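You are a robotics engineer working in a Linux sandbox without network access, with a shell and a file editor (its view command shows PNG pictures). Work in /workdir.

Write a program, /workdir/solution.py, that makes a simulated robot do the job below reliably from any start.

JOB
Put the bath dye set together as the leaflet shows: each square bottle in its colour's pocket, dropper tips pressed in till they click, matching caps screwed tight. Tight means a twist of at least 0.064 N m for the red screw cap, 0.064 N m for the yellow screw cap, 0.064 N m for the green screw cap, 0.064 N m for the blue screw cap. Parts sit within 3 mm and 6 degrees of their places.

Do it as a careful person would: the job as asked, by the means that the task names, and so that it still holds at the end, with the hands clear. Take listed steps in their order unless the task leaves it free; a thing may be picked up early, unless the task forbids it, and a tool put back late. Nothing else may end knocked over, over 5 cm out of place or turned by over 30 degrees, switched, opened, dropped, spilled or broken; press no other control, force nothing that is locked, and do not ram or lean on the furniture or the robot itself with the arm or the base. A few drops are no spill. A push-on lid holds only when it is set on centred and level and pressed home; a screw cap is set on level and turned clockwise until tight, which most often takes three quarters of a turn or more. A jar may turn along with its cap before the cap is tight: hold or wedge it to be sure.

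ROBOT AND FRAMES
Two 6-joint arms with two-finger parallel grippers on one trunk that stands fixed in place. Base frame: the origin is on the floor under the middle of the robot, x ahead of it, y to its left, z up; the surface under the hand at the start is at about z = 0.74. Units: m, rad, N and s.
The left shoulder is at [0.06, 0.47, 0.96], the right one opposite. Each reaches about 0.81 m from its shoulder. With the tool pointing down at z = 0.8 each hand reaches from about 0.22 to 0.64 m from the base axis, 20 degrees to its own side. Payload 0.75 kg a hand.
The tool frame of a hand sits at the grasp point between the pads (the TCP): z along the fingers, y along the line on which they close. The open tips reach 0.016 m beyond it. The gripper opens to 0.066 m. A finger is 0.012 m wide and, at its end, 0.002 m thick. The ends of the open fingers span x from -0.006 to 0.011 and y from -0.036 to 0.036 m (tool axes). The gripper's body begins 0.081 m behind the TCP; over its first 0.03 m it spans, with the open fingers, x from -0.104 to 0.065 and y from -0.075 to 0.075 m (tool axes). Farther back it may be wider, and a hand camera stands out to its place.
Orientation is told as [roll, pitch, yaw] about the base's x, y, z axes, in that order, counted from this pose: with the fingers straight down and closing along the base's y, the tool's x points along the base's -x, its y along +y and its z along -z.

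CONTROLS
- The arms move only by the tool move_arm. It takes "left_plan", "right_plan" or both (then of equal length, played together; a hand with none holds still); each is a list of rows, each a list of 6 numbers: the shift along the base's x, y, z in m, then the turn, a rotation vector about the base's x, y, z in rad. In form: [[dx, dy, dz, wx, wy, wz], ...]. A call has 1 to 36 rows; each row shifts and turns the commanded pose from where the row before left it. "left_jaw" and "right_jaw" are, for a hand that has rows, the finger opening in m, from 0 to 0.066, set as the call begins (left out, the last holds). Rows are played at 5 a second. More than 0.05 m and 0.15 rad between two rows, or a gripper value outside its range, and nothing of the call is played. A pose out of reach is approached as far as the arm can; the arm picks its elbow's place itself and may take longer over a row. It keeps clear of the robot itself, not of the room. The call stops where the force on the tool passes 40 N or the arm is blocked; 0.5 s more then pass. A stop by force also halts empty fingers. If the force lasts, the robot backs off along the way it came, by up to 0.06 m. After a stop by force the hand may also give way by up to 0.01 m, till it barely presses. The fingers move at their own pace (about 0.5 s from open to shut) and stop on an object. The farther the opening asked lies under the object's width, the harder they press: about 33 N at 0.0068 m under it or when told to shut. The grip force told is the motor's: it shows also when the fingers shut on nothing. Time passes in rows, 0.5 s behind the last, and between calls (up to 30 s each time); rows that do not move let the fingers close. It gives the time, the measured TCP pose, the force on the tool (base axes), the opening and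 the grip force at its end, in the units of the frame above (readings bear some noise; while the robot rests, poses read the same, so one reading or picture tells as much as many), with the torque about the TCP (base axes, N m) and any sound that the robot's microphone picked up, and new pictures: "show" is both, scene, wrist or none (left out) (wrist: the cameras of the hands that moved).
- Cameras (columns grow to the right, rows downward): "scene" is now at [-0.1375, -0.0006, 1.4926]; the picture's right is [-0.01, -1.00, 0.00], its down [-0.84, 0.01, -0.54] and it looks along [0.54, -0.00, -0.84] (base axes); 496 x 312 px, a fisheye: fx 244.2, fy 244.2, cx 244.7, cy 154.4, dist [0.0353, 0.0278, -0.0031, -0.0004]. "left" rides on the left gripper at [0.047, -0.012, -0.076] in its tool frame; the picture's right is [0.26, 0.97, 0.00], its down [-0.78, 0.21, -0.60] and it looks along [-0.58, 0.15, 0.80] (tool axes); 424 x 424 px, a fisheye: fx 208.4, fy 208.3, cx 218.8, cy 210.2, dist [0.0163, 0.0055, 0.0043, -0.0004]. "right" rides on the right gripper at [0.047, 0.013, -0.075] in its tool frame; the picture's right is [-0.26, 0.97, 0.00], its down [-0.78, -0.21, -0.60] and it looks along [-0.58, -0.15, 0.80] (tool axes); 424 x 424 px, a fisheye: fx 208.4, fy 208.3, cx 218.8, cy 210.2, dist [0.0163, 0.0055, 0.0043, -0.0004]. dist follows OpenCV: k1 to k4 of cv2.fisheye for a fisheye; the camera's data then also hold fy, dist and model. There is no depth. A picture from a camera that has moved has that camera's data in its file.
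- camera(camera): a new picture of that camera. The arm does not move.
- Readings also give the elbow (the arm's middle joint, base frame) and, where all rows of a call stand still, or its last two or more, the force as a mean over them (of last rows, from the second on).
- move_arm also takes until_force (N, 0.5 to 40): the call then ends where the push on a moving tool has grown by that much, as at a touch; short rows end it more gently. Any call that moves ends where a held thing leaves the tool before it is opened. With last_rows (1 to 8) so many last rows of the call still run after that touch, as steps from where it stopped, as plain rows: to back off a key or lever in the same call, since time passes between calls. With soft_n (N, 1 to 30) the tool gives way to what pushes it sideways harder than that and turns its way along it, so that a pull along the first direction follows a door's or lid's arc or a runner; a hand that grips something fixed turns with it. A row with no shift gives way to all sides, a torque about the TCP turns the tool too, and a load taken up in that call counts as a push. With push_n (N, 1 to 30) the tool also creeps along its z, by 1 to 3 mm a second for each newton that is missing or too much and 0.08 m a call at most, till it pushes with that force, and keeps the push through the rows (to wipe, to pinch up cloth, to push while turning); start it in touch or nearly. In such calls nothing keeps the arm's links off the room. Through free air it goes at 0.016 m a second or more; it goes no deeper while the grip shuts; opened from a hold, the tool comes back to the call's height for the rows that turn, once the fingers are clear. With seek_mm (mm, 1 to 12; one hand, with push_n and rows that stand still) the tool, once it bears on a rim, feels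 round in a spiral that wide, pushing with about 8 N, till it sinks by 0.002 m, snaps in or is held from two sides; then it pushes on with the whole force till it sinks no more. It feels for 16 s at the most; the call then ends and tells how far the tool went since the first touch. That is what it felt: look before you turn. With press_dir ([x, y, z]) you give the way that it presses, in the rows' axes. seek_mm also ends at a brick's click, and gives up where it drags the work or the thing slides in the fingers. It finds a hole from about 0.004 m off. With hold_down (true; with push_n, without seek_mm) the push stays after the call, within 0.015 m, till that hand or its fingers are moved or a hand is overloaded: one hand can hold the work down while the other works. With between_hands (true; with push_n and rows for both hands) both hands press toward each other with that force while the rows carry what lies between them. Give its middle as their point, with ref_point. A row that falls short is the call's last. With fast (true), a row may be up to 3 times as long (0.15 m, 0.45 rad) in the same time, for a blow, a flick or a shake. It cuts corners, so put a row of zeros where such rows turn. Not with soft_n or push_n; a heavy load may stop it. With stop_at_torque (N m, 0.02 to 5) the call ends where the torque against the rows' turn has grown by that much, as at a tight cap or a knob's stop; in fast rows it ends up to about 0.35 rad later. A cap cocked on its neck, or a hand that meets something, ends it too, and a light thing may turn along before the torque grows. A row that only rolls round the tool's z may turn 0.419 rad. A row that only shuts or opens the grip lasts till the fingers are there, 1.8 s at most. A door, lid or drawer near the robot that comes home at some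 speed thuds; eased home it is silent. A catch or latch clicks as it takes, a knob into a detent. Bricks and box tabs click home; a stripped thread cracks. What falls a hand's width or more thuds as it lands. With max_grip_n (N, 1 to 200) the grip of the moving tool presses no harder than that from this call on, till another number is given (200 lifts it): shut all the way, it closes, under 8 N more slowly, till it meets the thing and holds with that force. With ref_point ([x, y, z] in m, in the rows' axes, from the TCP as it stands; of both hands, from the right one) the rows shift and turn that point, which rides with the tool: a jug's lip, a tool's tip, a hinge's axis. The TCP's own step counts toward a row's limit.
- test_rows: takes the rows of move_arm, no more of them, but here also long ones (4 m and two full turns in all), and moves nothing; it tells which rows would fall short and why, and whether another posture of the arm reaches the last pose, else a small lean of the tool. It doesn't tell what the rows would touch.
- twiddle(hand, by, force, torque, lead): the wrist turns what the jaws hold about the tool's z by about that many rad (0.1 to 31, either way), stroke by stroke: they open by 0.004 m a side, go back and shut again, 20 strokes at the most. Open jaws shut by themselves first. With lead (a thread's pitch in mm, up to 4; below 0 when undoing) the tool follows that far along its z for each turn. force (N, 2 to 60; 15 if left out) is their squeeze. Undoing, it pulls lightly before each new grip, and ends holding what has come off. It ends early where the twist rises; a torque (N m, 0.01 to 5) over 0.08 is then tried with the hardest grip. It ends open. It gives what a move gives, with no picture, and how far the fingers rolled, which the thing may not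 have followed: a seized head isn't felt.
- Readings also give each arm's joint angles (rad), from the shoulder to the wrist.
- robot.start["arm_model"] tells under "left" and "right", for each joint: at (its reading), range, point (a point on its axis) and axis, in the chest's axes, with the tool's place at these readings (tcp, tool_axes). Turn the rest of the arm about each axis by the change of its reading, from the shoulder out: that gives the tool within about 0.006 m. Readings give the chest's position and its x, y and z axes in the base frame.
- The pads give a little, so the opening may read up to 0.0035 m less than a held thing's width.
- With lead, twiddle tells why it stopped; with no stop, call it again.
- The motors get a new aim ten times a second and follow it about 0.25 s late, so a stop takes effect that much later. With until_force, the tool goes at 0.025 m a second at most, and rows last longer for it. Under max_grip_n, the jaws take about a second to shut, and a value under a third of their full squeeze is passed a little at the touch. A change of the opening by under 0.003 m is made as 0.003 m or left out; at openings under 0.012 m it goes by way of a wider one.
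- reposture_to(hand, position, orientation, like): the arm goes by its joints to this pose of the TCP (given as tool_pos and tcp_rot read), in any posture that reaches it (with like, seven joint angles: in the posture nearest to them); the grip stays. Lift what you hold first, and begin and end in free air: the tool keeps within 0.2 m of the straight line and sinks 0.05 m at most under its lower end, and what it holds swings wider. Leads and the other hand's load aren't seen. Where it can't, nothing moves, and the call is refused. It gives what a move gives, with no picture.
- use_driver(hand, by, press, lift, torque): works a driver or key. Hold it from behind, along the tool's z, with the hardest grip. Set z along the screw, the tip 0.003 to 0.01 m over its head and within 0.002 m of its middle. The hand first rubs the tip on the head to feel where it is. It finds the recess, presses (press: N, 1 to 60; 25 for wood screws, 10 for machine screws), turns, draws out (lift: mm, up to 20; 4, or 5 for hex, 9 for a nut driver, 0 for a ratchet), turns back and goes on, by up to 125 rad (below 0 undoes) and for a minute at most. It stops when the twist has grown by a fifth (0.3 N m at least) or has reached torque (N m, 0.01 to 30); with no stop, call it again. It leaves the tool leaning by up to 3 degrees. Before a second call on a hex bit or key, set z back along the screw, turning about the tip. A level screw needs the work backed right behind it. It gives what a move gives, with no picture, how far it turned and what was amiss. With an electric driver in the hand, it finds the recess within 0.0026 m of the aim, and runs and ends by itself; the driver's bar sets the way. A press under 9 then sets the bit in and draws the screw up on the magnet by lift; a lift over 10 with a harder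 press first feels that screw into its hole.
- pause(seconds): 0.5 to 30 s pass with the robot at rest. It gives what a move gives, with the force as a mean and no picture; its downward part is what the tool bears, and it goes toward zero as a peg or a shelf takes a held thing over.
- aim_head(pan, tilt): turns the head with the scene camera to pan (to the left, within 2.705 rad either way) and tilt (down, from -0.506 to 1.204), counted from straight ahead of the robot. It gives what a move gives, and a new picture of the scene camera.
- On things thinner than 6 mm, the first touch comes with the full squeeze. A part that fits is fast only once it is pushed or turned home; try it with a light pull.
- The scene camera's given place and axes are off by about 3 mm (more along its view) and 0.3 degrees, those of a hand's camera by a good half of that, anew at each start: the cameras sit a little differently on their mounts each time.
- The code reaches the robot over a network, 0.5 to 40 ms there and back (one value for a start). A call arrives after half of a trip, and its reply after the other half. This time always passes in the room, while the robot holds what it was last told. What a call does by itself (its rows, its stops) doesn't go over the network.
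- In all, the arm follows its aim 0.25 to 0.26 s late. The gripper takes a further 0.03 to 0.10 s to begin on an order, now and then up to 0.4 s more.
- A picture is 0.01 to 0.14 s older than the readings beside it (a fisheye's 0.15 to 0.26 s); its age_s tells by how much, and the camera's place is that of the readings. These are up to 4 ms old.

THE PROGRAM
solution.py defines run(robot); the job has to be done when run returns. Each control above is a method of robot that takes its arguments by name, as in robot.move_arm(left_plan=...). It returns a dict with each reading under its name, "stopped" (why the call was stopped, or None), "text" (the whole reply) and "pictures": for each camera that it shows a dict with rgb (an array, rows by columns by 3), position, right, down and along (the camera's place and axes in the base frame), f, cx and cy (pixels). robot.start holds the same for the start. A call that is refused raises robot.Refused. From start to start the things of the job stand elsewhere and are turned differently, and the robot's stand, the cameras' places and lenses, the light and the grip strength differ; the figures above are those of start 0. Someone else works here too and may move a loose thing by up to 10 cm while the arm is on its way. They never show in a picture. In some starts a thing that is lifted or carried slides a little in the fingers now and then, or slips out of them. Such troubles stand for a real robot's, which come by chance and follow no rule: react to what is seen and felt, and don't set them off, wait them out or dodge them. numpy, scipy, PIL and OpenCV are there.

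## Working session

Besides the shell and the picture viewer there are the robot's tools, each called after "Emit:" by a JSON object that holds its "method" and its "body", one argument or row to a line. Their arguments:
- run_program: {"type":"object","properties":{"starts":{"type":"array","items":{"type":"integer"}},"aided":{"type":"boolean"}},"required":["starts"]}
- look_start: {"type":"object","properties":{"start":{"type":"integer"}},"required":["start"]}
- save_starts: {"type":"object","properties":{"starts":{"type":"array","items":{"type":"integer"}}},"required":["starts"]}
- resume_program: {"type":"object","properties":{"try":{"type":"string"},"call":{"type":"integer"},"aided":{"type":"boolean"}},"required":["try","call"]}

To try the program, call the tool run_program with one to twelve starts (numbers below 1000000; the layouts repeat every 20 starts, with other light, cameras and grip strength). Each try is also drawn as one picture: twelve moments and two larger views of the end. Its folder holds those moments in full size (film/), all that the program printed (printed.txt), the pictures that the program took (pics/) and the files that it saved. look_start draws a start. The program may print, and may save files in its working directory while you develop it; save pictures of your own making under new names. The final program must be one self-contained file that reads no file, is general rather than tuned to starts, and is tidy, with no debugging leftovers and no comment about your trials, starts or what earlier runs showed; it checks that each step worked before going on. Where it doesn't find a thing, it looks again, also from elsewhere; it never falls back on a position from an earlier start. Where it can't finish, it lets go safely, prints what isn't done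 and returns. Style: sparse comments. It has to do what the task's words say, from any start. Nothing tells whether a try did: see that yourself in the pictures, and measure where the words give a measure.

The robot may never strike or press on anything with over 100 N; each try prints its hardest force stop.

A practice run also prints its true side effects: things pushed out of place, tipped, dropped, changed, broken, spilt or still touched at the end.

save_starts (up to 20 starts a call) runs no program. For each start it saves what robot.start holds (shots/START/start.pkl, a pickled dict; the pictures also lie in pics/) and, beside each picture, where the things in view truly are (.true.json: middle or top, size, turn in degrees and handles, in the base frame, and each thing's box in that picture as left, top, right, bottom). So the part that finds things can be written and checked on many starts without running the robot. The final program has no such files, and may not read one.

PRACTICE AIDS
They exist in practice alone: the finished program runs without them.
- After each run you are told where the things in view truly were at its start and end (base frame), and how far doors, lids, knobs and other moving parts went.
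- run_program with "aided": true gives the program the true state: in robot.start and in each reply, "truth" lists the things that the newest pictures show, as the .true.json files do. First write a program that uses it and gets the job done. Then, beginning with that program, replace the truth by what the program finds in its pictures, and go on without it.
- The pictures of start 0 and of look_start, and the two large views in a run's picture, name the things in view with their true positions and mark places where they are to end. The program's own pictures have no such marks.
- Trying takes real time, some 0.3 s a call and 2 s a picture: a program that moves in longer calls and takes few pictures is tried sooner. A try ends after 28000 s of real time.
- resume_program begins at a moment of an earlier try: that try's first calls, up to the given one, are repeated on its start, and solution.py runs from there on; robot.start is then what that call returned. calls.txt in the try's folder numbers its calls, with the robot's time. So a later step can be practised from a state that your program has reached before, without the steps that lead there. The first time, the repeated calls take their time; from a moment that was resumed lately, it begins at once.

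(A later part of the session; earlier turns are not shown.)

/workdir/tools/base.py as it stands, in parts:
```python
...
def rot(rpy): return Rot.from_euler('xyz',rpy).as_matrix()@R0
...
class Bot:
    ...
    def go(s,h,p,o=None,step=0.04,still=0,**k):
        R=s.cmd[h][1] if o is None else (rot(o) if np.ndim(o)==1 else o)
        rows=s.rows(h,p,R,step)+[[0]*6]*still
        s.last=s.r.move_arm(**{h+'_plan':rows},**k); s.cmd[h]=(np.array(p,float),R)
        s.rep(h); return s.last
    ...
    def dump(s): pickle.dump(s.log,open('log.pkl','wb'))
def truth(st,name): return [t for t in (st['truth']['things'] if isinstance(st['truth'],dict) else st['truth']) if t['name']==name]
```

```bash
cd /workdir && cut -c1-190 runs/004_start3/printed.txt | sed -n '1,66p;90,108p'; python3 -c "
import pickle
L=pickle.load(open('runs/004_start3/log.pkl','rb'))
seen=set()
for i,(h,c,l) in enumerate(L):
    for ln in l['text'].split('\n'):
        if not ln.startswith(('time','left_','right_','chest','head','left joints','right joints')): print(i,ln[:400])
for t in L[-1][2]['truth']: print(t) if 'leaf' in t['name'] or 'tray' in t['name'] else 0
"
```

```text
1.6 left cmd [0.397 0.055 0.93 ] err [-3.8 -2.6  6.8] rot [-0.8 -0.5  0.3] F [0.7, -2.5, 1.9] M [0.14, 0.11, -0.01] gap 0.066 g 0.0 None
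3.4 left cmd [ 0.4052 -0.021   0.8329] err [-5.3  6.   2.3] rot [ 0.1 -0.4  0. ] F [-6.5, 9.8, 0.5] M [0.18, 0.06, -0.02] gap 0.066 g 0.0 None
5.3 left cmd [0.4034 0.0709 0.8681] err [ -3.8   3.3 -12.9] rot [0.3 1.2 0.2] F [6.1, -7.1, -0.5] M [-0.14, -0.08, 0.03] gap 0.066 g 0.0 None
6.6 left cmd [ 0.4184 -0.0683  0.8811] err [-7.4 68.7 -1.8] rot [ 3.4 -1.  -8.8] F [-2.9, 3.2, 0.3] M [-0.14, -0.08, 0.01] gap 0.066 g 0.1 None
8.4 left cmd [0.385  0.0095 0.832 ] err [-13.   66.2 -15.5] rot [ 5.2  0.4 -8.7] F [5.9, -7.0, -1.6] M [0.12, 0.16, 0.01] gap 0.066 g 0.0 None
9.8 left cmd [0.4039 0.0017 0.8998] err [-9.5 67.6 -1.7] rot [ 3.5  0.5 -8.8] F [-6.8, 8.3, -1.6] M [-0.16, -0.05, 0.0] gap 0.066 g 0.0 None
11.1 left cmd [0.4083 0.0028 0.8395] err [-8.6 64.   4.3] rot [ 3.6 -0.7 -8.3] F [0.6, -0.5, 1.7] M [0.09, 0.11, 0.02] gap 0.066 g 0.0 None
12.7 left cmd [0.3962 0.1029 0.8954] err [-10.9  67.3  -8.3] rot [ 4.4 -0.  -8.7] F [4.2, -4.6, -0.2] M [0.16, 0.09, 0.01] gap 0.066 g 0.0 None
14.2 left cmd [ 0.4027 -0.0074  0.8574] err [-13.6  71.7  -0.8] rot [ 4.3  0.7 -8.5] F [-4.9, 7.6, 0.0] M [-0.2, -0.05, -0.02] gap 0.066 g 0.0 None
15.8 left cmd [0.372  0.0915 0.8851] err [-13.2  67.9 -10.5] rot [ 3.8 -0.5 -8.4] F [4.1, -5.6, -0.6] M [0.07, 0.05, -0.03] gap 0.066 g 0.0 None
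17.5 left cmd [ 0.3872 -0.0449  0.8615] err [-10.2  71.2   0.4] rot [ 4.1 -0.8 -8.2] F [-5.7, 9.3, -0.7] M [-0.16, -0.08, -0.02] gap 0.066 g 0.1 None
19.1 left cmd [ 0.3913 -0.0353  0.8364] err [-10.1  67.8   3.3] rot [ 4.1 -0.1 -8.7] F [1.2, -2.0, 2.0] M [0.15, 0.07, -0.02] gap 0.066 g 0.0 None
21.6 left cmd [ 0.379  -0.005   0.8556] err [-11.4  70.  -16.5] rot [ 2.8 -1.7 -8.6] F [5.0, -6.9, -0.9] M [0.16, 0.09, -0.02] gap 0.066 g 0.1 None
23.4 left cmd [ 0.3934 -0.005   0.865 ] err [-11.1  70.2 -11.4] rot [ 1.5 -1.7 -7.9] F [-2.8, 3.3, -1.3] M [-0.1, -0.03, 0.0] gap 0.066 g 0.1 None
24.9 left cmd [ 0.4239 -0.005   0.883 ] err [-10.9  67.7  -1.4] rot [-0.3 -2.5 -8.4] F [-6.8, 7.4, -0.4] M [-0.07, -0.14, -0.02] gap 0.066 g 0.1 None
28.5 left cmd [0.397 0.025 0.86 ] err [-11.   69.5 -15.5] rot [ 5.2  0.6 -8.9] F [5.6, -6.2, -0.2] M [0.16, 0.07, -0.01] gap 0.066 g 0.0 None
29.4 left cmd [0.4   0.025 0.86 ] err [-13.   70.6 -15.2] rot [ 5.   0.6 -8.6] F [0.1, -1.3, -1.9] M [0.11, 0.04, 0.0] gap 0.066 g 0.1 None
30.4 left cmd [0.403 0.025 0.86 ] err [-13.8  70.7 -14. ] rot [ 5.   0.4 -8.5] F [-1.5, 3.1, -2.4] M [-0.1, -0.1, 0.02] gap 0.066 g 0.1 None
31.3 left cmd [0.406 0.025 0.86 ] err [-13.4  69.7 -10.1] rot [ 4.6  0.2 -8.5] F [-3.4, 3.5, -1.8] M [-0.12, -0.13, 0.01] gap 0.066 g 0.2 None
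32.2 left cmd [0.409 0.025 0.86 ] err [-13.3  69.1  -7.5] rot [ 4.3 -0.  -8.5] F [-4.5, 4.7, -1.4] M [-0.09, -0.17, -0.01] gap 0.066 g 0.0 None
33.2 left cmd [0.412 0.025 0.86 ] err [-12.5  68.5  -4.2] rot [ 4.  -0.4 -8.5] F [-3.6, 5.1, -0.2] M [-0.09, -0.15, 0.03] gap 0.066 g 0.0 None
34.1 left cmd [0.415 0.025 0.86 ] err [-11.8  68.4  -1. ] rot [ 3.8 -0.6 -8.5] F [-5.6, 6.4, 0.6] M [-0.13, -0.1, -0.02] gap 0.066 g 0.1 None
35.1 left cmd [0.412 0.025 0.86 ] err [-8.9 68.2 -1. ] rot [ 3.8 -0.6 -8.5] F [-0.1, 0.5, 0.3] M [-0.03, -0.02, -0.02] gap 0.066 g 0.1 None
36.0 left cmd [0.409 0.025 0.86 ] err [-9.6 69.  -4.2] rot [ 4.2 -0.2 -8.6] F [3.1, -3.2, 1.5] M [0.15, 0.12, -0.01] gap 0.066 g 0.0 None
37.0 left cmd [0.406 0.025 0.86 ] err [-9.3 68.4 -6.3] rot [ 4.3 -0.2 -8.6] F [4.6, -3.5, 1.2] M [0.18, 0.12, -0.01] gap 0.066 g 0.0 None
37.9 left cmd [0.403 0.025 0.86 ] err [-9.3 68.5 -9.1] rot [ 4.4  0.1 -8.6] F [5.1, -5.6, 0.2] M [0.14, 0.09, -0.02] gap 0.066 g 0.1 None
38.9 left cmd [0.4   0.025 0.86 ] err [ -9.   69.6 -12.1] rot [ 4.7  0.3 -8.6] F [5.0, -5.2, 0.1] M [0.15, 0.09, 0.01] gap 0.066 g 0.1 None
39.8 left cmd [0.397 0.025 0.86 ] err [ -8.9  69.5 -14.1] rot [ 4.9  0.5 -8.6] F [5.1, -6.2, -1.0] M [0.17, 0.15, 0.0] gap 0.066 g 0.0 None
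40.8 left cmd [0.394 0.025 0.86 ] err [ -9.7  70.5 -15.6] rot [ 5.2  0.7 -8.6] F [5.6, -6.7, -1.5] M [0.15, 0.09, -0.01] gap 0.066 g 0.1 None
41.7 left cmd [0.391 0.025 0.86 ] err [ -9.8  69.8 -15.8] rot [ 5.2  0.6 -8.6] F [6.0, -6.9, -1.2] M [0.13, 0.04, 0.0] gap 0.066 g 0.1 None
42.6 left cmd [0.388 0.025 0.86 ] err [-10.   70.2 -15.2] rot [ 5.   0.6 -8.6] F [6.4, -6.8, -1.2] M [0.15, 0.11, -0.01] gap 0.066 g 0.1 None
43.6 left cmd [0.385 0.025 0.86 ] err [-10.4  70.4 -15.9] rot [ 5.   0.6 -8.6] F [5.7, -6.5, -1.1] M [0.14, 0.07, -0.01] gap 0.066 g 0.0 None
44.5 left cmd [0.382 0.025 0.86 ] err [-10.8  70.9 -15.8] rot [ 5.   0.6 -8.6] F [5.0, -6.1, -1.2] M [0.16, 0.08, 0.01] gap 0.066 g 0.1 None
45.5 left cmd [0.379 0.025 0.86 ] err [ -9.9  71.2 -16. ] rot [ 5.2  0.6 -8.6] F [5.7, -6.8, -1.2] M [0.13, 0.05, -0.02] gap 0.066 g 0.0 None
46.4 left cmd [0.382 0.025 0.86 ] err [-12.9  71.2 -15.8] rot [ 5.   0.6 -8.6] F [1.1, -0.4, -2.5] M [0.0, 0.02, 0.02] gap 0.066 g 0.1 None
47.4 left cmd [0.385 0.025 0.86 ] err [-13.4  70.2 -13.8] rot [ 4.9  0.3 -8.6] F [-2.4, 2.6, -2.0] M [-0.1, -0.07, -0.02] gap 0.066 g 0.2 None
48.3 left cmd [0.388 0.025 0.86 ] err [-12.8  69.9 -10.4] rot [ 4.5  0.1 -8.5] F [-2.0, 3.2, -1.0] M [-0.15, -0.1, 0.0] gap 0.066 g 0.0 None
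49.3 left cmd [0.391 0.025 0.86 ] err [-13.7  69.3  -7.9] rot [ 4.4 -0.  -8.5] F [-3.4, 4.4, -1.4] M [-0.14, -0.1, -0.02] gap 0.066 g 0.1 None
50.2 left cmd [0.394 0.025 0.86 ] err [-12.5  68.6  -4.5] rot [ 4.  -0.4 -8.5] F [-3.9, 4.6, -2.1] M [-0.13, -0.11, 0.01] gap 0.066 g 0.1 None
51.1 left cmd [0.397 0.025 0.86 ] err [-12.3  68.6  -1.9] rot [ 3.8 -0.6 -8.5] F [-5.5, 5.5, -0.5] M [-0.13, -0.09, 0.04] gap 0.066 g 0.0 None
52.1 left cmd [0.397 0.028 0.86 ] err [-11.3  66.4  -1.6] rot [ 3.8 -0.6 -8.5] F [-0.6, -0.8, 0.7] M [-0.01, -0.02, -0.02] gap 0.066 g 0.0 None
53.0 left cmd [0.397 0.031 0.86 ] err [-10.7  65.8  -3.1] rot [ 4.  -0.4 -8.5] F [3.2, -3.5, 1.3] M [0.1, 0.1, 0.06] gap 0.066 g 0.0 None
54.0 left cmd [0.397 0.034 0.86 ] err [-12.   67.   -7.8] rot [ 4.4  0.1 -8.5] F [3.4, -4.4, 0.9] M [0.17, 0.09, 0.02] gap 0.066 g 0.0 None
54.9 left cmd [0.397 0.037 0.86 ] err [-12.2  67.5 -11.5] rot [ 4.6  0.4 -8.5] F [4.2, -6.2, -1.2] M [0.11, 0.11, 0.0] gap 0.066 g 0.0 None
55.9 left cmd [0.397 0.04  0.86 ] err [-12.8  68.4 -14.8] rot [ 5.   0.7 -8.6] F [4.8, -6.7, -0.7] M [0.12, 0.15, 0.03] gap 0.066 g 0.1 None
56.8 left cmd [0.397 0.043 0.86 ] err [-13.3  68.2 -14.5] rot [ 5.   0.6 -8.4] F [5.4, -7.0, -1.1] M [0.11, 0.16, 0.0] gap 0.066 g 0.0 None
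57.8 left cmd [0.397 0.04  0.86 ] err [-13.2  71.1 -14.3] rot [ 5.   0.6 -8.4] F [-0.6, 0.1, -0.7] M [0.02, 0.02, 0.01] gap 0.066 g 0.0 None
58.7 left cmd [0.397 0.037 0.86 ] err [-12.1  70.6 -11. ] rot [ 4.6  0.2 -8.6] F [-2.9, 3.6, -2.0] M [-0.12, -0.07, -0.03] gap 0.066 g 0.0 None
59.6 left cmd [0.397 0.034 0.86 ] err [-10.9  69.5  -6.2] rot [ 4.2 -0.1 -8.6] F [-3.2, 5.0, -2.1] M [-0.15, -0.12, -0.04] gap 0.066 g 0.1 None
60.6 left cmd [0.397 0.031 0.86 ] err [-9.8 69.2 -2.2] rot [ 3.9 -0.5 -8.6] F [-4.7, 5.0, -0.7] M [-0.13, -0.11, -0.01] gap 0.066 g 0.0 None
61.5 left cmd [0.397 0.028 0.86 ] err [-8.8 69.7 -1.2] rot [ 3.7 -0.6 -8.6] F [-3.7, 4.8, -0.1] M [-0.1, -0.04, -0.03] gap 0.066 g 0.2 None
62.5 left cmd [0.397 0.025 0.86 ] err [-9.5 70.  -1.1] rot [ 3.8 -0.6 -8.6] F [-5.1, 5.8, 0.0] M [-0.13, -0.14, -0.02] gap 0.066 g 0.1 None
63.4 left cmd [0.397 0.022 0.86 ] err [-10.3  69.5  -1.5] rot [ 3.8 -0.6 -8.6] F [-4.7, 5.3, -0.9] M [-0.1, -0.15, -0.04] gap 0.066 g 0.0 None
64.5 left cmd [0.397 0.019 0.86 ] err [-9.6 70.  -0.1] rot [ 3.8 -0.6 -8.6] F [-2.9, 5.2, -0.7] M [-0.04, -0.09, -0.02] gap 0.066 g 0.1 None
65.4 left cmd [0.397 0.016 0.86 ] err [-9.5 70.4 -0.6] rot [ 3.8 -0.6 -8.6] F [-5.2, 7.1, -0.8] M [-0.16, -0.09, -0.01] gap 0.066 g 0.1 None
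66.3 left cmd [0.397 0.013 0.86 ] err [-10.3  69.6  -0.9] rot [ 3.8 -0.6 -8.6] F [-4.6, 6.4, -0.7] M [-0.11, -0.12, -0.03] gap 0.066 g 0.2 None
67.3 left cmd [0.397 0.01  0.86 ] err [-10.3  70.2  -1. ] rot [ 3.9 -0.6 -8.6] F [-4.3, 6.8, 0.1] M [-0.13, -0.12, -0.03] gap 0.066 g 0.0 None
68.2 left cmd [0.397 0.007 0.86 ] err [-11.   69.7  -0.4] rot [ 3.9 -0.6 -8.6] F [-5.2, 7.1, -0.1] M [-0.09, -0.1, -0.05] gap 0.066 g 0.0 None
69.2 left cmd [0.397 0.01  0.86 ] err [-10.9  66.8  -0.5] rot [ 3.9 -0.6 -8.6] F [0.3, -1.6, 1.1] M [0.01, 0.0, 0.0] gap 0.066 g 0.1 None
70.1 left cmd [0.397 0.013 0.86 ] err [-11.4  66.6  -3.4] rot [ 4.2 -0.3 -8.5] F [2.3, -4.1, 1.4] M [0.14, 0.09, 0.04] gap 0.066 g 0.1 None
71.1 left cmd [0.397 0.016 0.86 ] err [-12.   67.2  -6.8] rot [ 4.4 -0.  -8.5] F [3.6, -4.8, 0.4] M [0.17, 0.1, 0.02] gap 0.066 g 0.0 None
72.0 left cmd [0.397 0.019 0.86 ] err [-11.3  67.2 -10. ] rot [ 4.6  0.2 -8.5] F [3.7, -5.0, -0.5] M [0.15, 0.06, 0.04] gap 0.066 g 0.1 None
73.0 left cmd [0.397 0.022 0.86 ] err [-11.4  67.5 -12.7] rot [ 4.9  0.4 -8.4] F [5.4, -6.8, -1.0] M [0.16, 0.08, 0.03] gap 0.066 g 0.1 None
73.9 left cmd [0.397 0.025 0.86 ] err [-11.5  67.5 -15.8] rot [ 5.   0.6 -8.5] F [5.1, -6.2, -0.3] M [0.14, 0.07, 0.03] gap 0.066 g 0.2 None
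74.8 left cmd [0.397 0.025 0.863] err [-11.1  67.5 -17. ] rot [ 4.9  0.5 -8.5] F [4.1, -4.9, -1.0] M [-0.09, -0.06, 0.01] gap 0.066 g 0.1 None
75.8 left cmd [0.397 0.025 0.866] err [-11.7  68.1 -18.9] rot [ 5.   0.6 -8.5] F [2.4, -3.2, -2.3] M [-0.13, -0.07, 0.0] gap 0.066 g 0.0 None
101.8 right cmd [ 0.397 -0.005  0.93 ] err [ 3.5 -1.8 -3.2] rot [-0.6 -0.2  0.1] F [-7.8, -10.9, -3.2] M [0.13, -0.02, -0.01] gap 0.066 g 0.0 None
102.8 right cmd [0.3919 0.0719 0.8798] err [  2.2 -47.3  23.4] rot [-3.1  1.8 -4.7] F [2.5, 3.3, 2.2] M [-0.11, 0.11, 0.01] gap 0.066 g 0.0 None
103.5 right cmd [0.4226 0.1186 0.831 ] err [-27.9 -93.4  71.7] rot [ -1.1  -8.  -12. ] F [-2.5, -4.4, -1.2] M [0.06, 0.0, -0.01] gap 0.066 g 0.1 None
105.3 right cmd [0.3759 0.1195 0.8923] err [-28.8 -92.7  50.5] rot [ -5.6  -6.7 -11.8] F [4.8, 9.7, 1.0] M [-0.03, 0.0, 0.02] gap 0.066 g 0.1 None
107.0 right cmd [0.4151 0.1097 0.8486] err [-32.5 -91.6  61. ] rot [ -0.4  -8.  -11.7] F [5.0, 8.7, 1.3] M [-0.11, 0.06, -0.01] gap 0.066 g 0.1 None
109.0 right cmd [0.3694 0.0714 0.873 ] err [-28.2 -91.5  55.3] rot [ -6.9  -7.9 -10.1] F [5.7, 12.2, 1.2] M [0.06, -0.08, 0.01] gap 0.066 g 0.0 None
110.3 right cmd [0.4125 0.0276 0.895 ] err [-29.9 -88.4  56.4] rot [ -6.9  -7.8 -10.5] F [7.6, 10.3, 2.2] M [-0.03, -0.01, -0.02] gap 0.066 g 0.0 None
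111.7 right cmd [0.3877 0.0111 0.8976] err [-28.9 -89.6  60.2] rot [ -4.3  -7.1 -11.9] F [5.2, 8.6, 1.0] M [-0.08, 0.1, -0.01] gap 0.066 g 0.1 None
113.0 right cmd [ 0.4203 -0.0298  0.8387] err [-31.5 -90.5  72.5] rot [ -2.   -8.8 -11.2] F [2.8, 4.0, 1.3] M [-0.11, 0.07, -0.03] gap 0.066 g 0.0 None
114.4 right cmd [0.4156 0.0371 0.8502] err [-30.9 -95.7  74.4] rot [ -2.1  -8.8 -11.5] F [-5.4, -8.2, -2.2] M [0.08, -0.1, 0.02] gap 0.066 g 0.0 None
116.0 right cmd [ 0.4245 -0.0011  0.8687] err [-30.7 -91.9  58.3] rot [ -6.   -6.5 -11.2] F [5.7, 8.1, 0.2] M [-0.1, 0.08, -0.03] gap 0.066 g 0.1 None
117.7 right cmd [0.3914 0.107  0.833 ] err [-33.7 -95.6  71.9] rot [ -0.5  -7.4 -12.4] F [-4.1, -8.7, -1.1] M [-0.02, 0.05, -0.03] gap 0.066 g 0.0 None
119.7 right cmd [ 0.3676 -0.005   0.8355] err [-33.4 -92.7  63.4] rot [  3.2  -5.3 -12. ] F [3.7, 5.9, -0.3] M [-0.12, 0.07, 0.01] gap 0.066 g 0.0 None
121.4 right cmd [ 0.4236 -0.005   0.8905] err [-34.8 -93.7  75.9] rot [  8.3  -3.7 -11.1] F [-5.3, -6.0, -2.1] M [0.16, -0.06, -0.03] gap 0.066 g 0.1 None
123.0 right cmd [ 0.3963 -0.005   0.8843] err [-31.4 -91.7  62.7] rot [  7.3   0.7 -11.2] F [3.9, 7.0, 0.3] M [-0.12, -0.03, 0.0] gap 0.066 g 0.0 None
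126.5 right cmd [0.397 0.025 0.86 ] err [-31.7 -95.4  74.4] rot [ -1.9  -8.5 -11.6] F [-5.1, -6.9, -1.9] M [0.13, -0.06, 0.02] gap 0.066 g 0.0 None
127.5 right cmd [0.4   0.025 0.86 ] err [-33.5 -93.5  74.4] rot [ -1.9  -8.5 -11.6] F [-5.8, -6.9, -1.4] M [0.14, -0.06, -0.02] gap 0.066 g 0.1 None
128.4 right cmd [0.403 0.025 0.86 ] err [-33.  -92.7  74.4] rot [ -1.9  -8.5 -11.6] F [-5.6, -6.9, -1.1] M [0.1, -0.04, 0.0] gap 0.066 g 0.0 None
129.3 right cmd [0.406 0.025 0.86 ] err [-33.5 -93.   74.7] rot [ -1.8  -8.5 -11.6] F [-4.9, -6.4, -2.4] M [0.1, -0.12, -0.01] gap 0.066 g 0.0 None
3 left hand out of reach, approached as far as the arm can: row 3 (row 3: the arm is stretched; short by 0.031 m and 0.07 rad)
90 right hand out of reach, approached as far as the arm can: row 2 (row 2: the arm is stretched; short by 0.023 m and 0.035 rad)
91 right hand out of reach, approached as far as the arm can: row 1 (row 1: the arm is stretched; short by 0.036 m and 0.105 rad)
{'name': 'dye set leaflet', 'centre': [0.515, 0.38, 0.873], 'size': [0.42, 0.193, 0.265], 'yaw': -90.0, 'tilt': 0, 'foot_top_z': [0.74, 1.005]}
{'name': 'bottle tray', 'centre': [0.304, 0.328, 0.745], 'size': [0.28, 0.09, 0.011], 'yaw': -89.0, 'tilt': 0, 'foot_top_z': [0.74, 0.751]}
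{'name': 'cap tray', 'centre': [0.382, -0.292, 0.748], 'size': [0.26, 0.14, 0.016], 'yaw': -86.0, 'tilt': 0, 'foot_top_z': [0.74, 0.756]}
```

```bash
cd /workdir && cat > tools/reach.py <<'E'
import json,numpy as np
SL=np.array([.06,.47]);SR=np.array([.06,-.47])
for s in range(20):
    T={}
    for c in ['scene','left','right']:
        for t in json.load(open(f'shots/{s}/pics/000_{c}.true.json'))['things']:
            T[(t['name'],tuple(t['centre']))]=t
    st=[t for t in T.values() if t['name']=='dye stand'][0]
    a=np.radians(st['yaw']); ex=np.array([np.cos(a),np.sin(a)]); ey=np.array([-ex[1],ex[0]])
    P=[np.array(st['centre'][:2])+ex*k*0.06+ey*0.012 for k in (-1.5,-.5,.5,1.5)]
    d=lambda p,S:np.linalg.norm(np.array(p[:2])-S)
    caps={t['name'][:1]:t['centre'] for t in T.values() if 'screw' in t['name']}
    tips=[t['centre'] for t in T.values() if 'tip' in t['name']]
    bs=[t['centre'] for t in T.values() if 'stock' in t['name']]
    print(s,st['centre'][:2],'L',np.round([d(p,SL) for p in P],2),'R',np.round([d(p,SR) for p in P],2),'worst %.3f'%max(min(d(p,SL),d(p,SR)) for p in P),'capsL',np.round([d(caps[k],SL) for k in 'rygb'],2),'tipL %.2f'%min(d(p,SL) for p in tips),'capR %.2f %.2f'%(min(d(p,SR) for p in caps.values()),max(d(p,SR) for p in tips)),'botL %.2f %.2f'%(min(d(p,SL) for p in bs),max(d(p,SL) for p in bs)))
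E
python3 tools/reach.py
```

```text
0 [0.378, 0.127] L [0.41 0.45 0.5  0.55] R [0.76 0.71 0.66 0.61] worst 0.546 capsL [0.62 0.74 0.57 0.68] tipL 0.59 capR 0.30 0.47 botL 0.22 0.26
1 [0.435, 0.13] L [0.46 0.5  0.54 0.58] R [0.79 0.74 0.69 0.64] worst 0.579 capsL [0.69 0.8  0.63 0.75] tipL 0.65 capR 0.36 0.51 botL 0.27 0.32
2 [0.337, -0.031] L [0.5  0.55 0.6  0.66] R [0.6  0.55 0.5  0.45] worst 0.551 capsL [0.81 0.93 0.75 0.87] tipL 0.77 capR 0.26 0.38 botL 0.21 0.34
3 [0.397, 0.025] L [0.49 0.54 0.59 0.64] R [0.68 0.63 0.58 0.54] worst 0.583 capsL [0.79 0.9  0.73 0.85] tipL 0.76 capR 0.31 0.44 botL 0.25 0.34
4 [0.371, 0.123] L [0.42 0.45 0.5  0.54] R [0.76 0.7  0.65 0.59] worst 0.540 capsL [0.67 0.78 0.62 0.72] tipL 0.66 capR 0.29 0.47 botL 0.21 0.24
5 [0.467, 0.019] L [0.56 0.6  0.64 0.68] R [0.72 0.67 0.62 0.57] worst 0.620 capsL [0.78 0.89 0.72 0.83] tipL 0.75 capR 0.31 0.45 botL 0.32 0.40
6 [0.44, 0.071] L [0.5  0.54 0.58 0.63] R [0.74 0.69 0.64 0.6 ] worst 0.595 capsL [0.76 0.86 0.71 0.81] tipL 0.76 capR 0.35 0.51 botL 0.29 0.36
7 [0.331, -0.03] L [0.5  0.55 0.6  0.65] R [0.6  0.55 0.5  0.45] worst 0.549 capsL [0.82 0.94 0.77 0.88] tipL 0.79 capR 0.21 0.34 botL 0.17 0.32
8 [0.329, 0.126] L [0.38 0.42 0.47 0.52] R [0.74 0.69 0.63 0.58] worst 0.518 capsL [0.65 0.76 0.59 0.7 ] tipL 0.62 capR 0.26 0.44 botL 0.16 0.22
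9 [0.334, 0.168] L [0.47 0.42 0.38 0.34] R [0.61 0.66 0.72 0.77] worst 0.473 capsL [0.63 0.75 0.58 0.69] tipL 0.61 capR 0.31 0.49 botL 0.23 0.26
10 [0.322, 0.069] L [0.41 0.46 0.51 0.56] R [0.69 0.63 0.58 0.53] worst 0.527 capsL [0.68 0.8  0.62 0.74] tipL 0.64 capR 0.25 0.41 botL 0.16 0.23
11 [0.332, 0.166] L [0.35 0.39 0.44 0.49] R [0.78 0.72 0.67 0.62] worst 0.486 capsL [0.63 0.74 0.57 0.68] tipL 0.60 capR 0.31 0.48 botL 0.18 0.23
12 [0.477, 0.076] L [0.52 0.56 0.6  0.65] R [0.77 0.72 0.67 0.63] worst 0.627 capsL [0.72 0.83 0.66 0.77] tipL 0.70 capR 0.34 0.50 botL 0.29 0.38
13 [0.512, 0.023] L [0.59 0.62 0.67 0.71] R [0.75 0.7  0.66 0.61] worst 0.655 capsL [0.81 0.92 0.76 0.86] tipL 0.80 capR 0.40 0.54 botL 0.38 0.44
14 [0.435, 0.13] L [0.46 0.5  0.54 0.58] R [0.79 0.74 0.69 0.64] worst 0.579 capsL [0.69 0.81 0.64 0.75] tipL 0.67 capR 0.31 0.47 botL 0.25 0.30
15 [0.435, 0.03] L [0.52 0.56 0.61 0.66] R [0.71 0.66 0.61 0.56] worst 0.609 capsL [0.78 0.89 0.72 0.83] tipL 0.75 capR 0.33 0.46 botL 0.27 0.32
16 [0.467, 0.021] L [0.56 0.6  0.64 0.68] R [0.72 0.67 0.62 0.57] worst 0.620 capsL [0.79 0.88 0.75 0.84] tipL 0.80 capR 0.33 0.50 botL 0.30 0.40
17 [0.48, 0.026] L [0.57 0.6  0.64 0.68] R [0.73 0.68 0.63 0.59] worst 0.632 capsL [0.79 0.91 0.74 0.85] tipL 0.76 capR 0.32 0.44 botL 0.33 0.39
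18 [0.385, 0.13] L [0.42 0.46 0.5  0.55] R [0.77 0.71 0.66 0.61] worst 0.546 capsL [0.64 0.75 0.58 0.69] tipL 0.62 capR 0.32 0.50 botL 0.24 0.26
19 [0.477, 0.078] L [0.53 0.56 0.6  0.64] R [0.77 0.72 0.67 0.63] worst 0.625 capsL [0.76 0.85 0.72 0.81] tipL 0.77 capR 0.34 0.51 botL 0.33 0.36
```

```bash
cd /workdir && cat > tools/e2.py <<'E'
def run(robot):
    b=Bot(robot)
    rng=np.random.default_rng(0)
    st=truth(robot.start,'dye stand')[0]; c=np.array(st['centre'])
    for h,sg in (('left',1),('right',-1)):
        S=np.array([.06,.47*sg])
        b.go(h,[c[0],0.06*sg,0.93],[0,0,0],still=2,show='wrist')
        i=0
        while i<24:
            p=np.array([c[0]+rng.uniform(-0.05,0.04),c[1]+rng.uniform(-0.14,0.14),rng.uniform(0.83,0.92)])
            if np.linalg.norm(p[:2]-S)>0.585: continue
            o=[rng.uniform(-.1,.1),rng.uniform(-.1,.1),rng.uniform(-.3,.3)]
            if i>=20: o[2]=-sg*[0.8,1.2,1.57,1.0][i-20]
            if np.linalg.norm(p[:2]-S-0.2*rot(o)[:2,2])>0.59: continue
            b.go(h,p,o,still=2,show='wrist'); i+=1
        p=np.array([c[0],0.04*sg,0.86]); b.go(h,p,[0,0,0],still=2,show='wrist')
        for ax in range(3):
            for sgn,n in ((1,6),(-1,12),(1,6)):
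                for i in range(n):
                    p=p+np.eye(3)[ax]*0.003*sgn
                    b.go(h,p,still=1,**({'show':'wrist'} if i%6==5 else {}))
        for i in range(40):
            q=p+rng.uniform(-1,1,3)*0.01
            b.go(h,q,rng.uniform(-1,1,3)*0.03,still=i%3)
        b.go(h,[0.25,0.3*sg,0.95],[0,0,0])
        for i in range(30):
            b.go(h,[rng.uniform(.22,.3),sg*rng.uniform(.2,.55),rng.uniform(.87,.95)],rng.uniform(-1,1,3)*0.1,still=1)
        b.go(h,[0.25,0.4*sg,1.0],[0,0,0])
    b.dump()
E
cat tools/base.py tools/e2.py > solution.py
```

```text
(no output)
```

Emit:
{"method": "run_program", "body": {
  "starts": [10],
  "aided": true
}}

```text
start 10: the program ran to its end; ended at 379 s after 340 calls; force stops 0; side effects: none; picture: runs/005_start10/film.png
truly, at the start (base frame, m): dye stand middle [0.322, 0.069, 0.757], turned -89.0 degrees; red stock bottle middle [0.224, 0.385, 0.782], turned -83.0 degrees; yellow stock bottle middle [0.215, 0.517, 0.782], turned -91.0 degrees; green stock bottle middle [0.228, 0.319, 0.782], turned -82.0 degrees; blue stock bottle middle [0.22, 0.451, 0.782], turned -88.0 degrees; dropper tip middle [0.289, -0.13, 0.764], turned -84.0 degrees; red screw cap middle [0.232, -0.191, 0.764], turned -84.0 degrees; dropper tip middle [0.295, -0.186, 0.764], turned -84.0 degrees; yellow screw cap middle [0.246, -0.31, 0.764], turned -84.0 degrees; dropper tip middle [0.302, -0.242, 0.764], turned -84.0 degrees; green screw cap middle [0.226, -0.131, 0.764], turned -84.0 degrees; dropper tip middle [0.308, -0.297, 0.764], turned -84.0 degrees; blue screw cap middle [0.239, -0.251, 0.764], turned -84.0 degrees; measuring jug middle [0.465, -0.125, 0.812], turned -90.0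 degrees; bath bomb middle [0.52, -0.3, 0.768], turned -90.0 degrees; cap tray middle [0.264, -0.218, 0.748], turned -84.0 degrees
truly, at the end (base frame, m): dye stand middle [0.322, 0.069, 0.757], turned -89.0 degrees; red stock bottle middle [0.224, 0.385, 0.782], turned -83.0 degrees; yellow stock bottle middle [0.215, 0.517, 0.782], turned -91.0 degrees; green stock bottle middle [0.228, 0.319, 0.782], turned -82.0 degrees; blue stock bottle middle [0.22, 0.451, 0.782], turned -88.0 degrees; dropper tip middle [0.289, -0.13, 0.764], turned -84.0 degrees; red screw cap middle [0.232, -0.191, 0.764], turned -84.0 degrees; dropper tip middle [0.295, -0.186, 0.764], turned -84.0 degrees; yellow screw cap middle [0.246, -0.31, 0.764], turned -84.0 degrees; dropper tip middle [0.302, -0.242, 0.764], turned -84.0 degrees; green screw cap middle [0.226, -0.131, 0.764], turned -84.0 degrees; dropper tip middle [0.308, -0.297, 0.764], turned -84.0 degrees; blue screw cap middle [0.239, -0.251, 0.764], turned -84.0 degrees; dye set leaflet middle [0.414, 0.441, 0.873], turned -90.0 degrees; bottle tray middle [0.222, 0.418, 0.745], turned -86.0 degrees; cap tray middle [0.264, -0.218, 0.748], turned -84.0 degrees
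.01] gap 0.0659 g 0.0 None
356.3 right cmd [ 0.2873 -0.3004  0.9117] err [-3.3 -0.4  2.7] rot [ 0.2 -0.4  0.1] F [-4.0, -1.1, -1.1] M [0.03, -0.15, 0.01] gap 0.0659 g 0.1 None
357.4 right cmd [ 0.2973 -0.3197  0.9359] err [-3.3  0.6  2.3] rot [ 0.4 -0.2  0.1] F [-2.4, -0.6, -1.4] M [0.08, -0.1, -0.05] gap 0.0659 g 0.0 None
359.1 right cmd [ 0.2922 -0.4816  0.8958] err [1.1 3.  0.4] rot [0.6 0.5 0.1] F [4.3, -0.4, 0.2] M [0.0, 0.17, 0.06] gap 0.0659 g 0.0 None
360.2 right cmd [ 0.2717 -0.4619  0.874 ] err [ 0.8 -0.1  2.8] rot [0.6 0.2 0.2] F [3.9, -0.1, -0.3] M [-0.02, 0.12, 0.0] gap 0.0659 g 0.1 None
361.3 right cmd [ 0.2202 -0.5115  0.8968] err [ 1.4 -0.7  5.1] rot [ 0.5 -0.2  0.3] F [4.9, -0.1, -0.9] M [-0.1, -0.09, -0.01] gap 0.0659 g 0.0 None
363.2 right cmd [ 0.2636 -0.2778  0.9262] err [ 2.6 -2.5  6.6] rot [0.2 0.1 0. ] F [-1.8, -1.9, -0.9] M [-0.1, 0.11, 0.02] gap 0.0659 g 0.0 None
364.6 right cmd [ 0.2342 -0.368   0.8805] err [1.9 2.1 3.2] rot [-0.   0.4 -0.1] F [4.2, 2.4, 0.0] M [-0.06, 0.1, -0.05] gap 0.0659 g 0.0 None
365.7 right cmd [ 0.2453 -0.3854  0.9221] err [-0.6 -0.5 -0.9] rot [-0.4  0.6  0.4] F [1.9, 1.0, -3.1] M [-0.02, -0.08, 0.01] gap 0.0659 g 0.0 None
366.6 right cmd [ 0.239  -0.3911  0.9402] err [-0.5 -1.2 -0.1] rot [-0.2  0.4  0.2] F [0.7, 2.1, -3.2] M [0.03, -0.14, -0.04] gap 0.0659 g 0.1 None
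367.9 right cmd [ 0.2598 -0.3158  0.8978] err [-0.4 -3.4  5.1] rot [0.2 0.1 0.1] F [-2.9, -3.6, 0.6] M [-0.06, 0.13, 0.02] gap 0.0659 g 0.0 None
369.2 right cmd [ 0.2444 -0.4249  0.8916] err [-0.4  1.   1.7] rot [0.3 0.1 0. ] F [2.6, 1.0, -2.7] M [0.0, -0.09, -0.01] gap 0.0659 g 0.1 None
370.7 right cmd [ 0.2868 -0.3133  0.9199] err [-1.8 -1.7  4.7] rot [ 0.2 -0.4  0.3] F [-3.2, -2.8, -1.1] M [0.03, 0.05, 0.0] gap 0.0659 g 0.0 None
372.6 right cmd [ 0.2651 -0.5416  0.9327] err [0.  0.6 3.4] rot [ 0.4 -0.6  0.1] F [-2.8, 1.3, -1.5] M [-0.12, -0.09, 0.02] gap 0.0659 g 0.0 None
374.1 right cmd [ 0.2234 -0.4036  0.9039] err [ 4.6 -4.3  6.3] rot [ 0.3 -0.8  0.2] F [1.0, -0.8, 1.7] M [-0.09, 0.08, 0.08] gap 0.0659 g 0.1 None
375.8 right cmd [ 0.2482 -0.2142  0.9486] err [ 0.6 -2.4  3.8] rot [ 0.4 -0.6  0.1] F [-2.1, -3.9, -1.3] M [0.12, -0.01, 0.03] gap 0.0659 g 0.0 None
378.0 right cmd [ 0.2309 -0.4781  0.8821] err [1.9 1.  6.8] rot [0.6 0.4 0.2] F [4.2, 0.6, -0.8] M [-0.01, 0.14, 0.0] gap 0.0659 g 0.0 None
379.3 right cmd [ 0.25 -0.4   1.  ] err [-0.6 -1.6  3.8] rot [ 0.2 -0.7  0. ] F [-2.5, -2.3, -2.5] M [0.0, -0.1, 0.02] gap 0.0659 g 0.1 None
```

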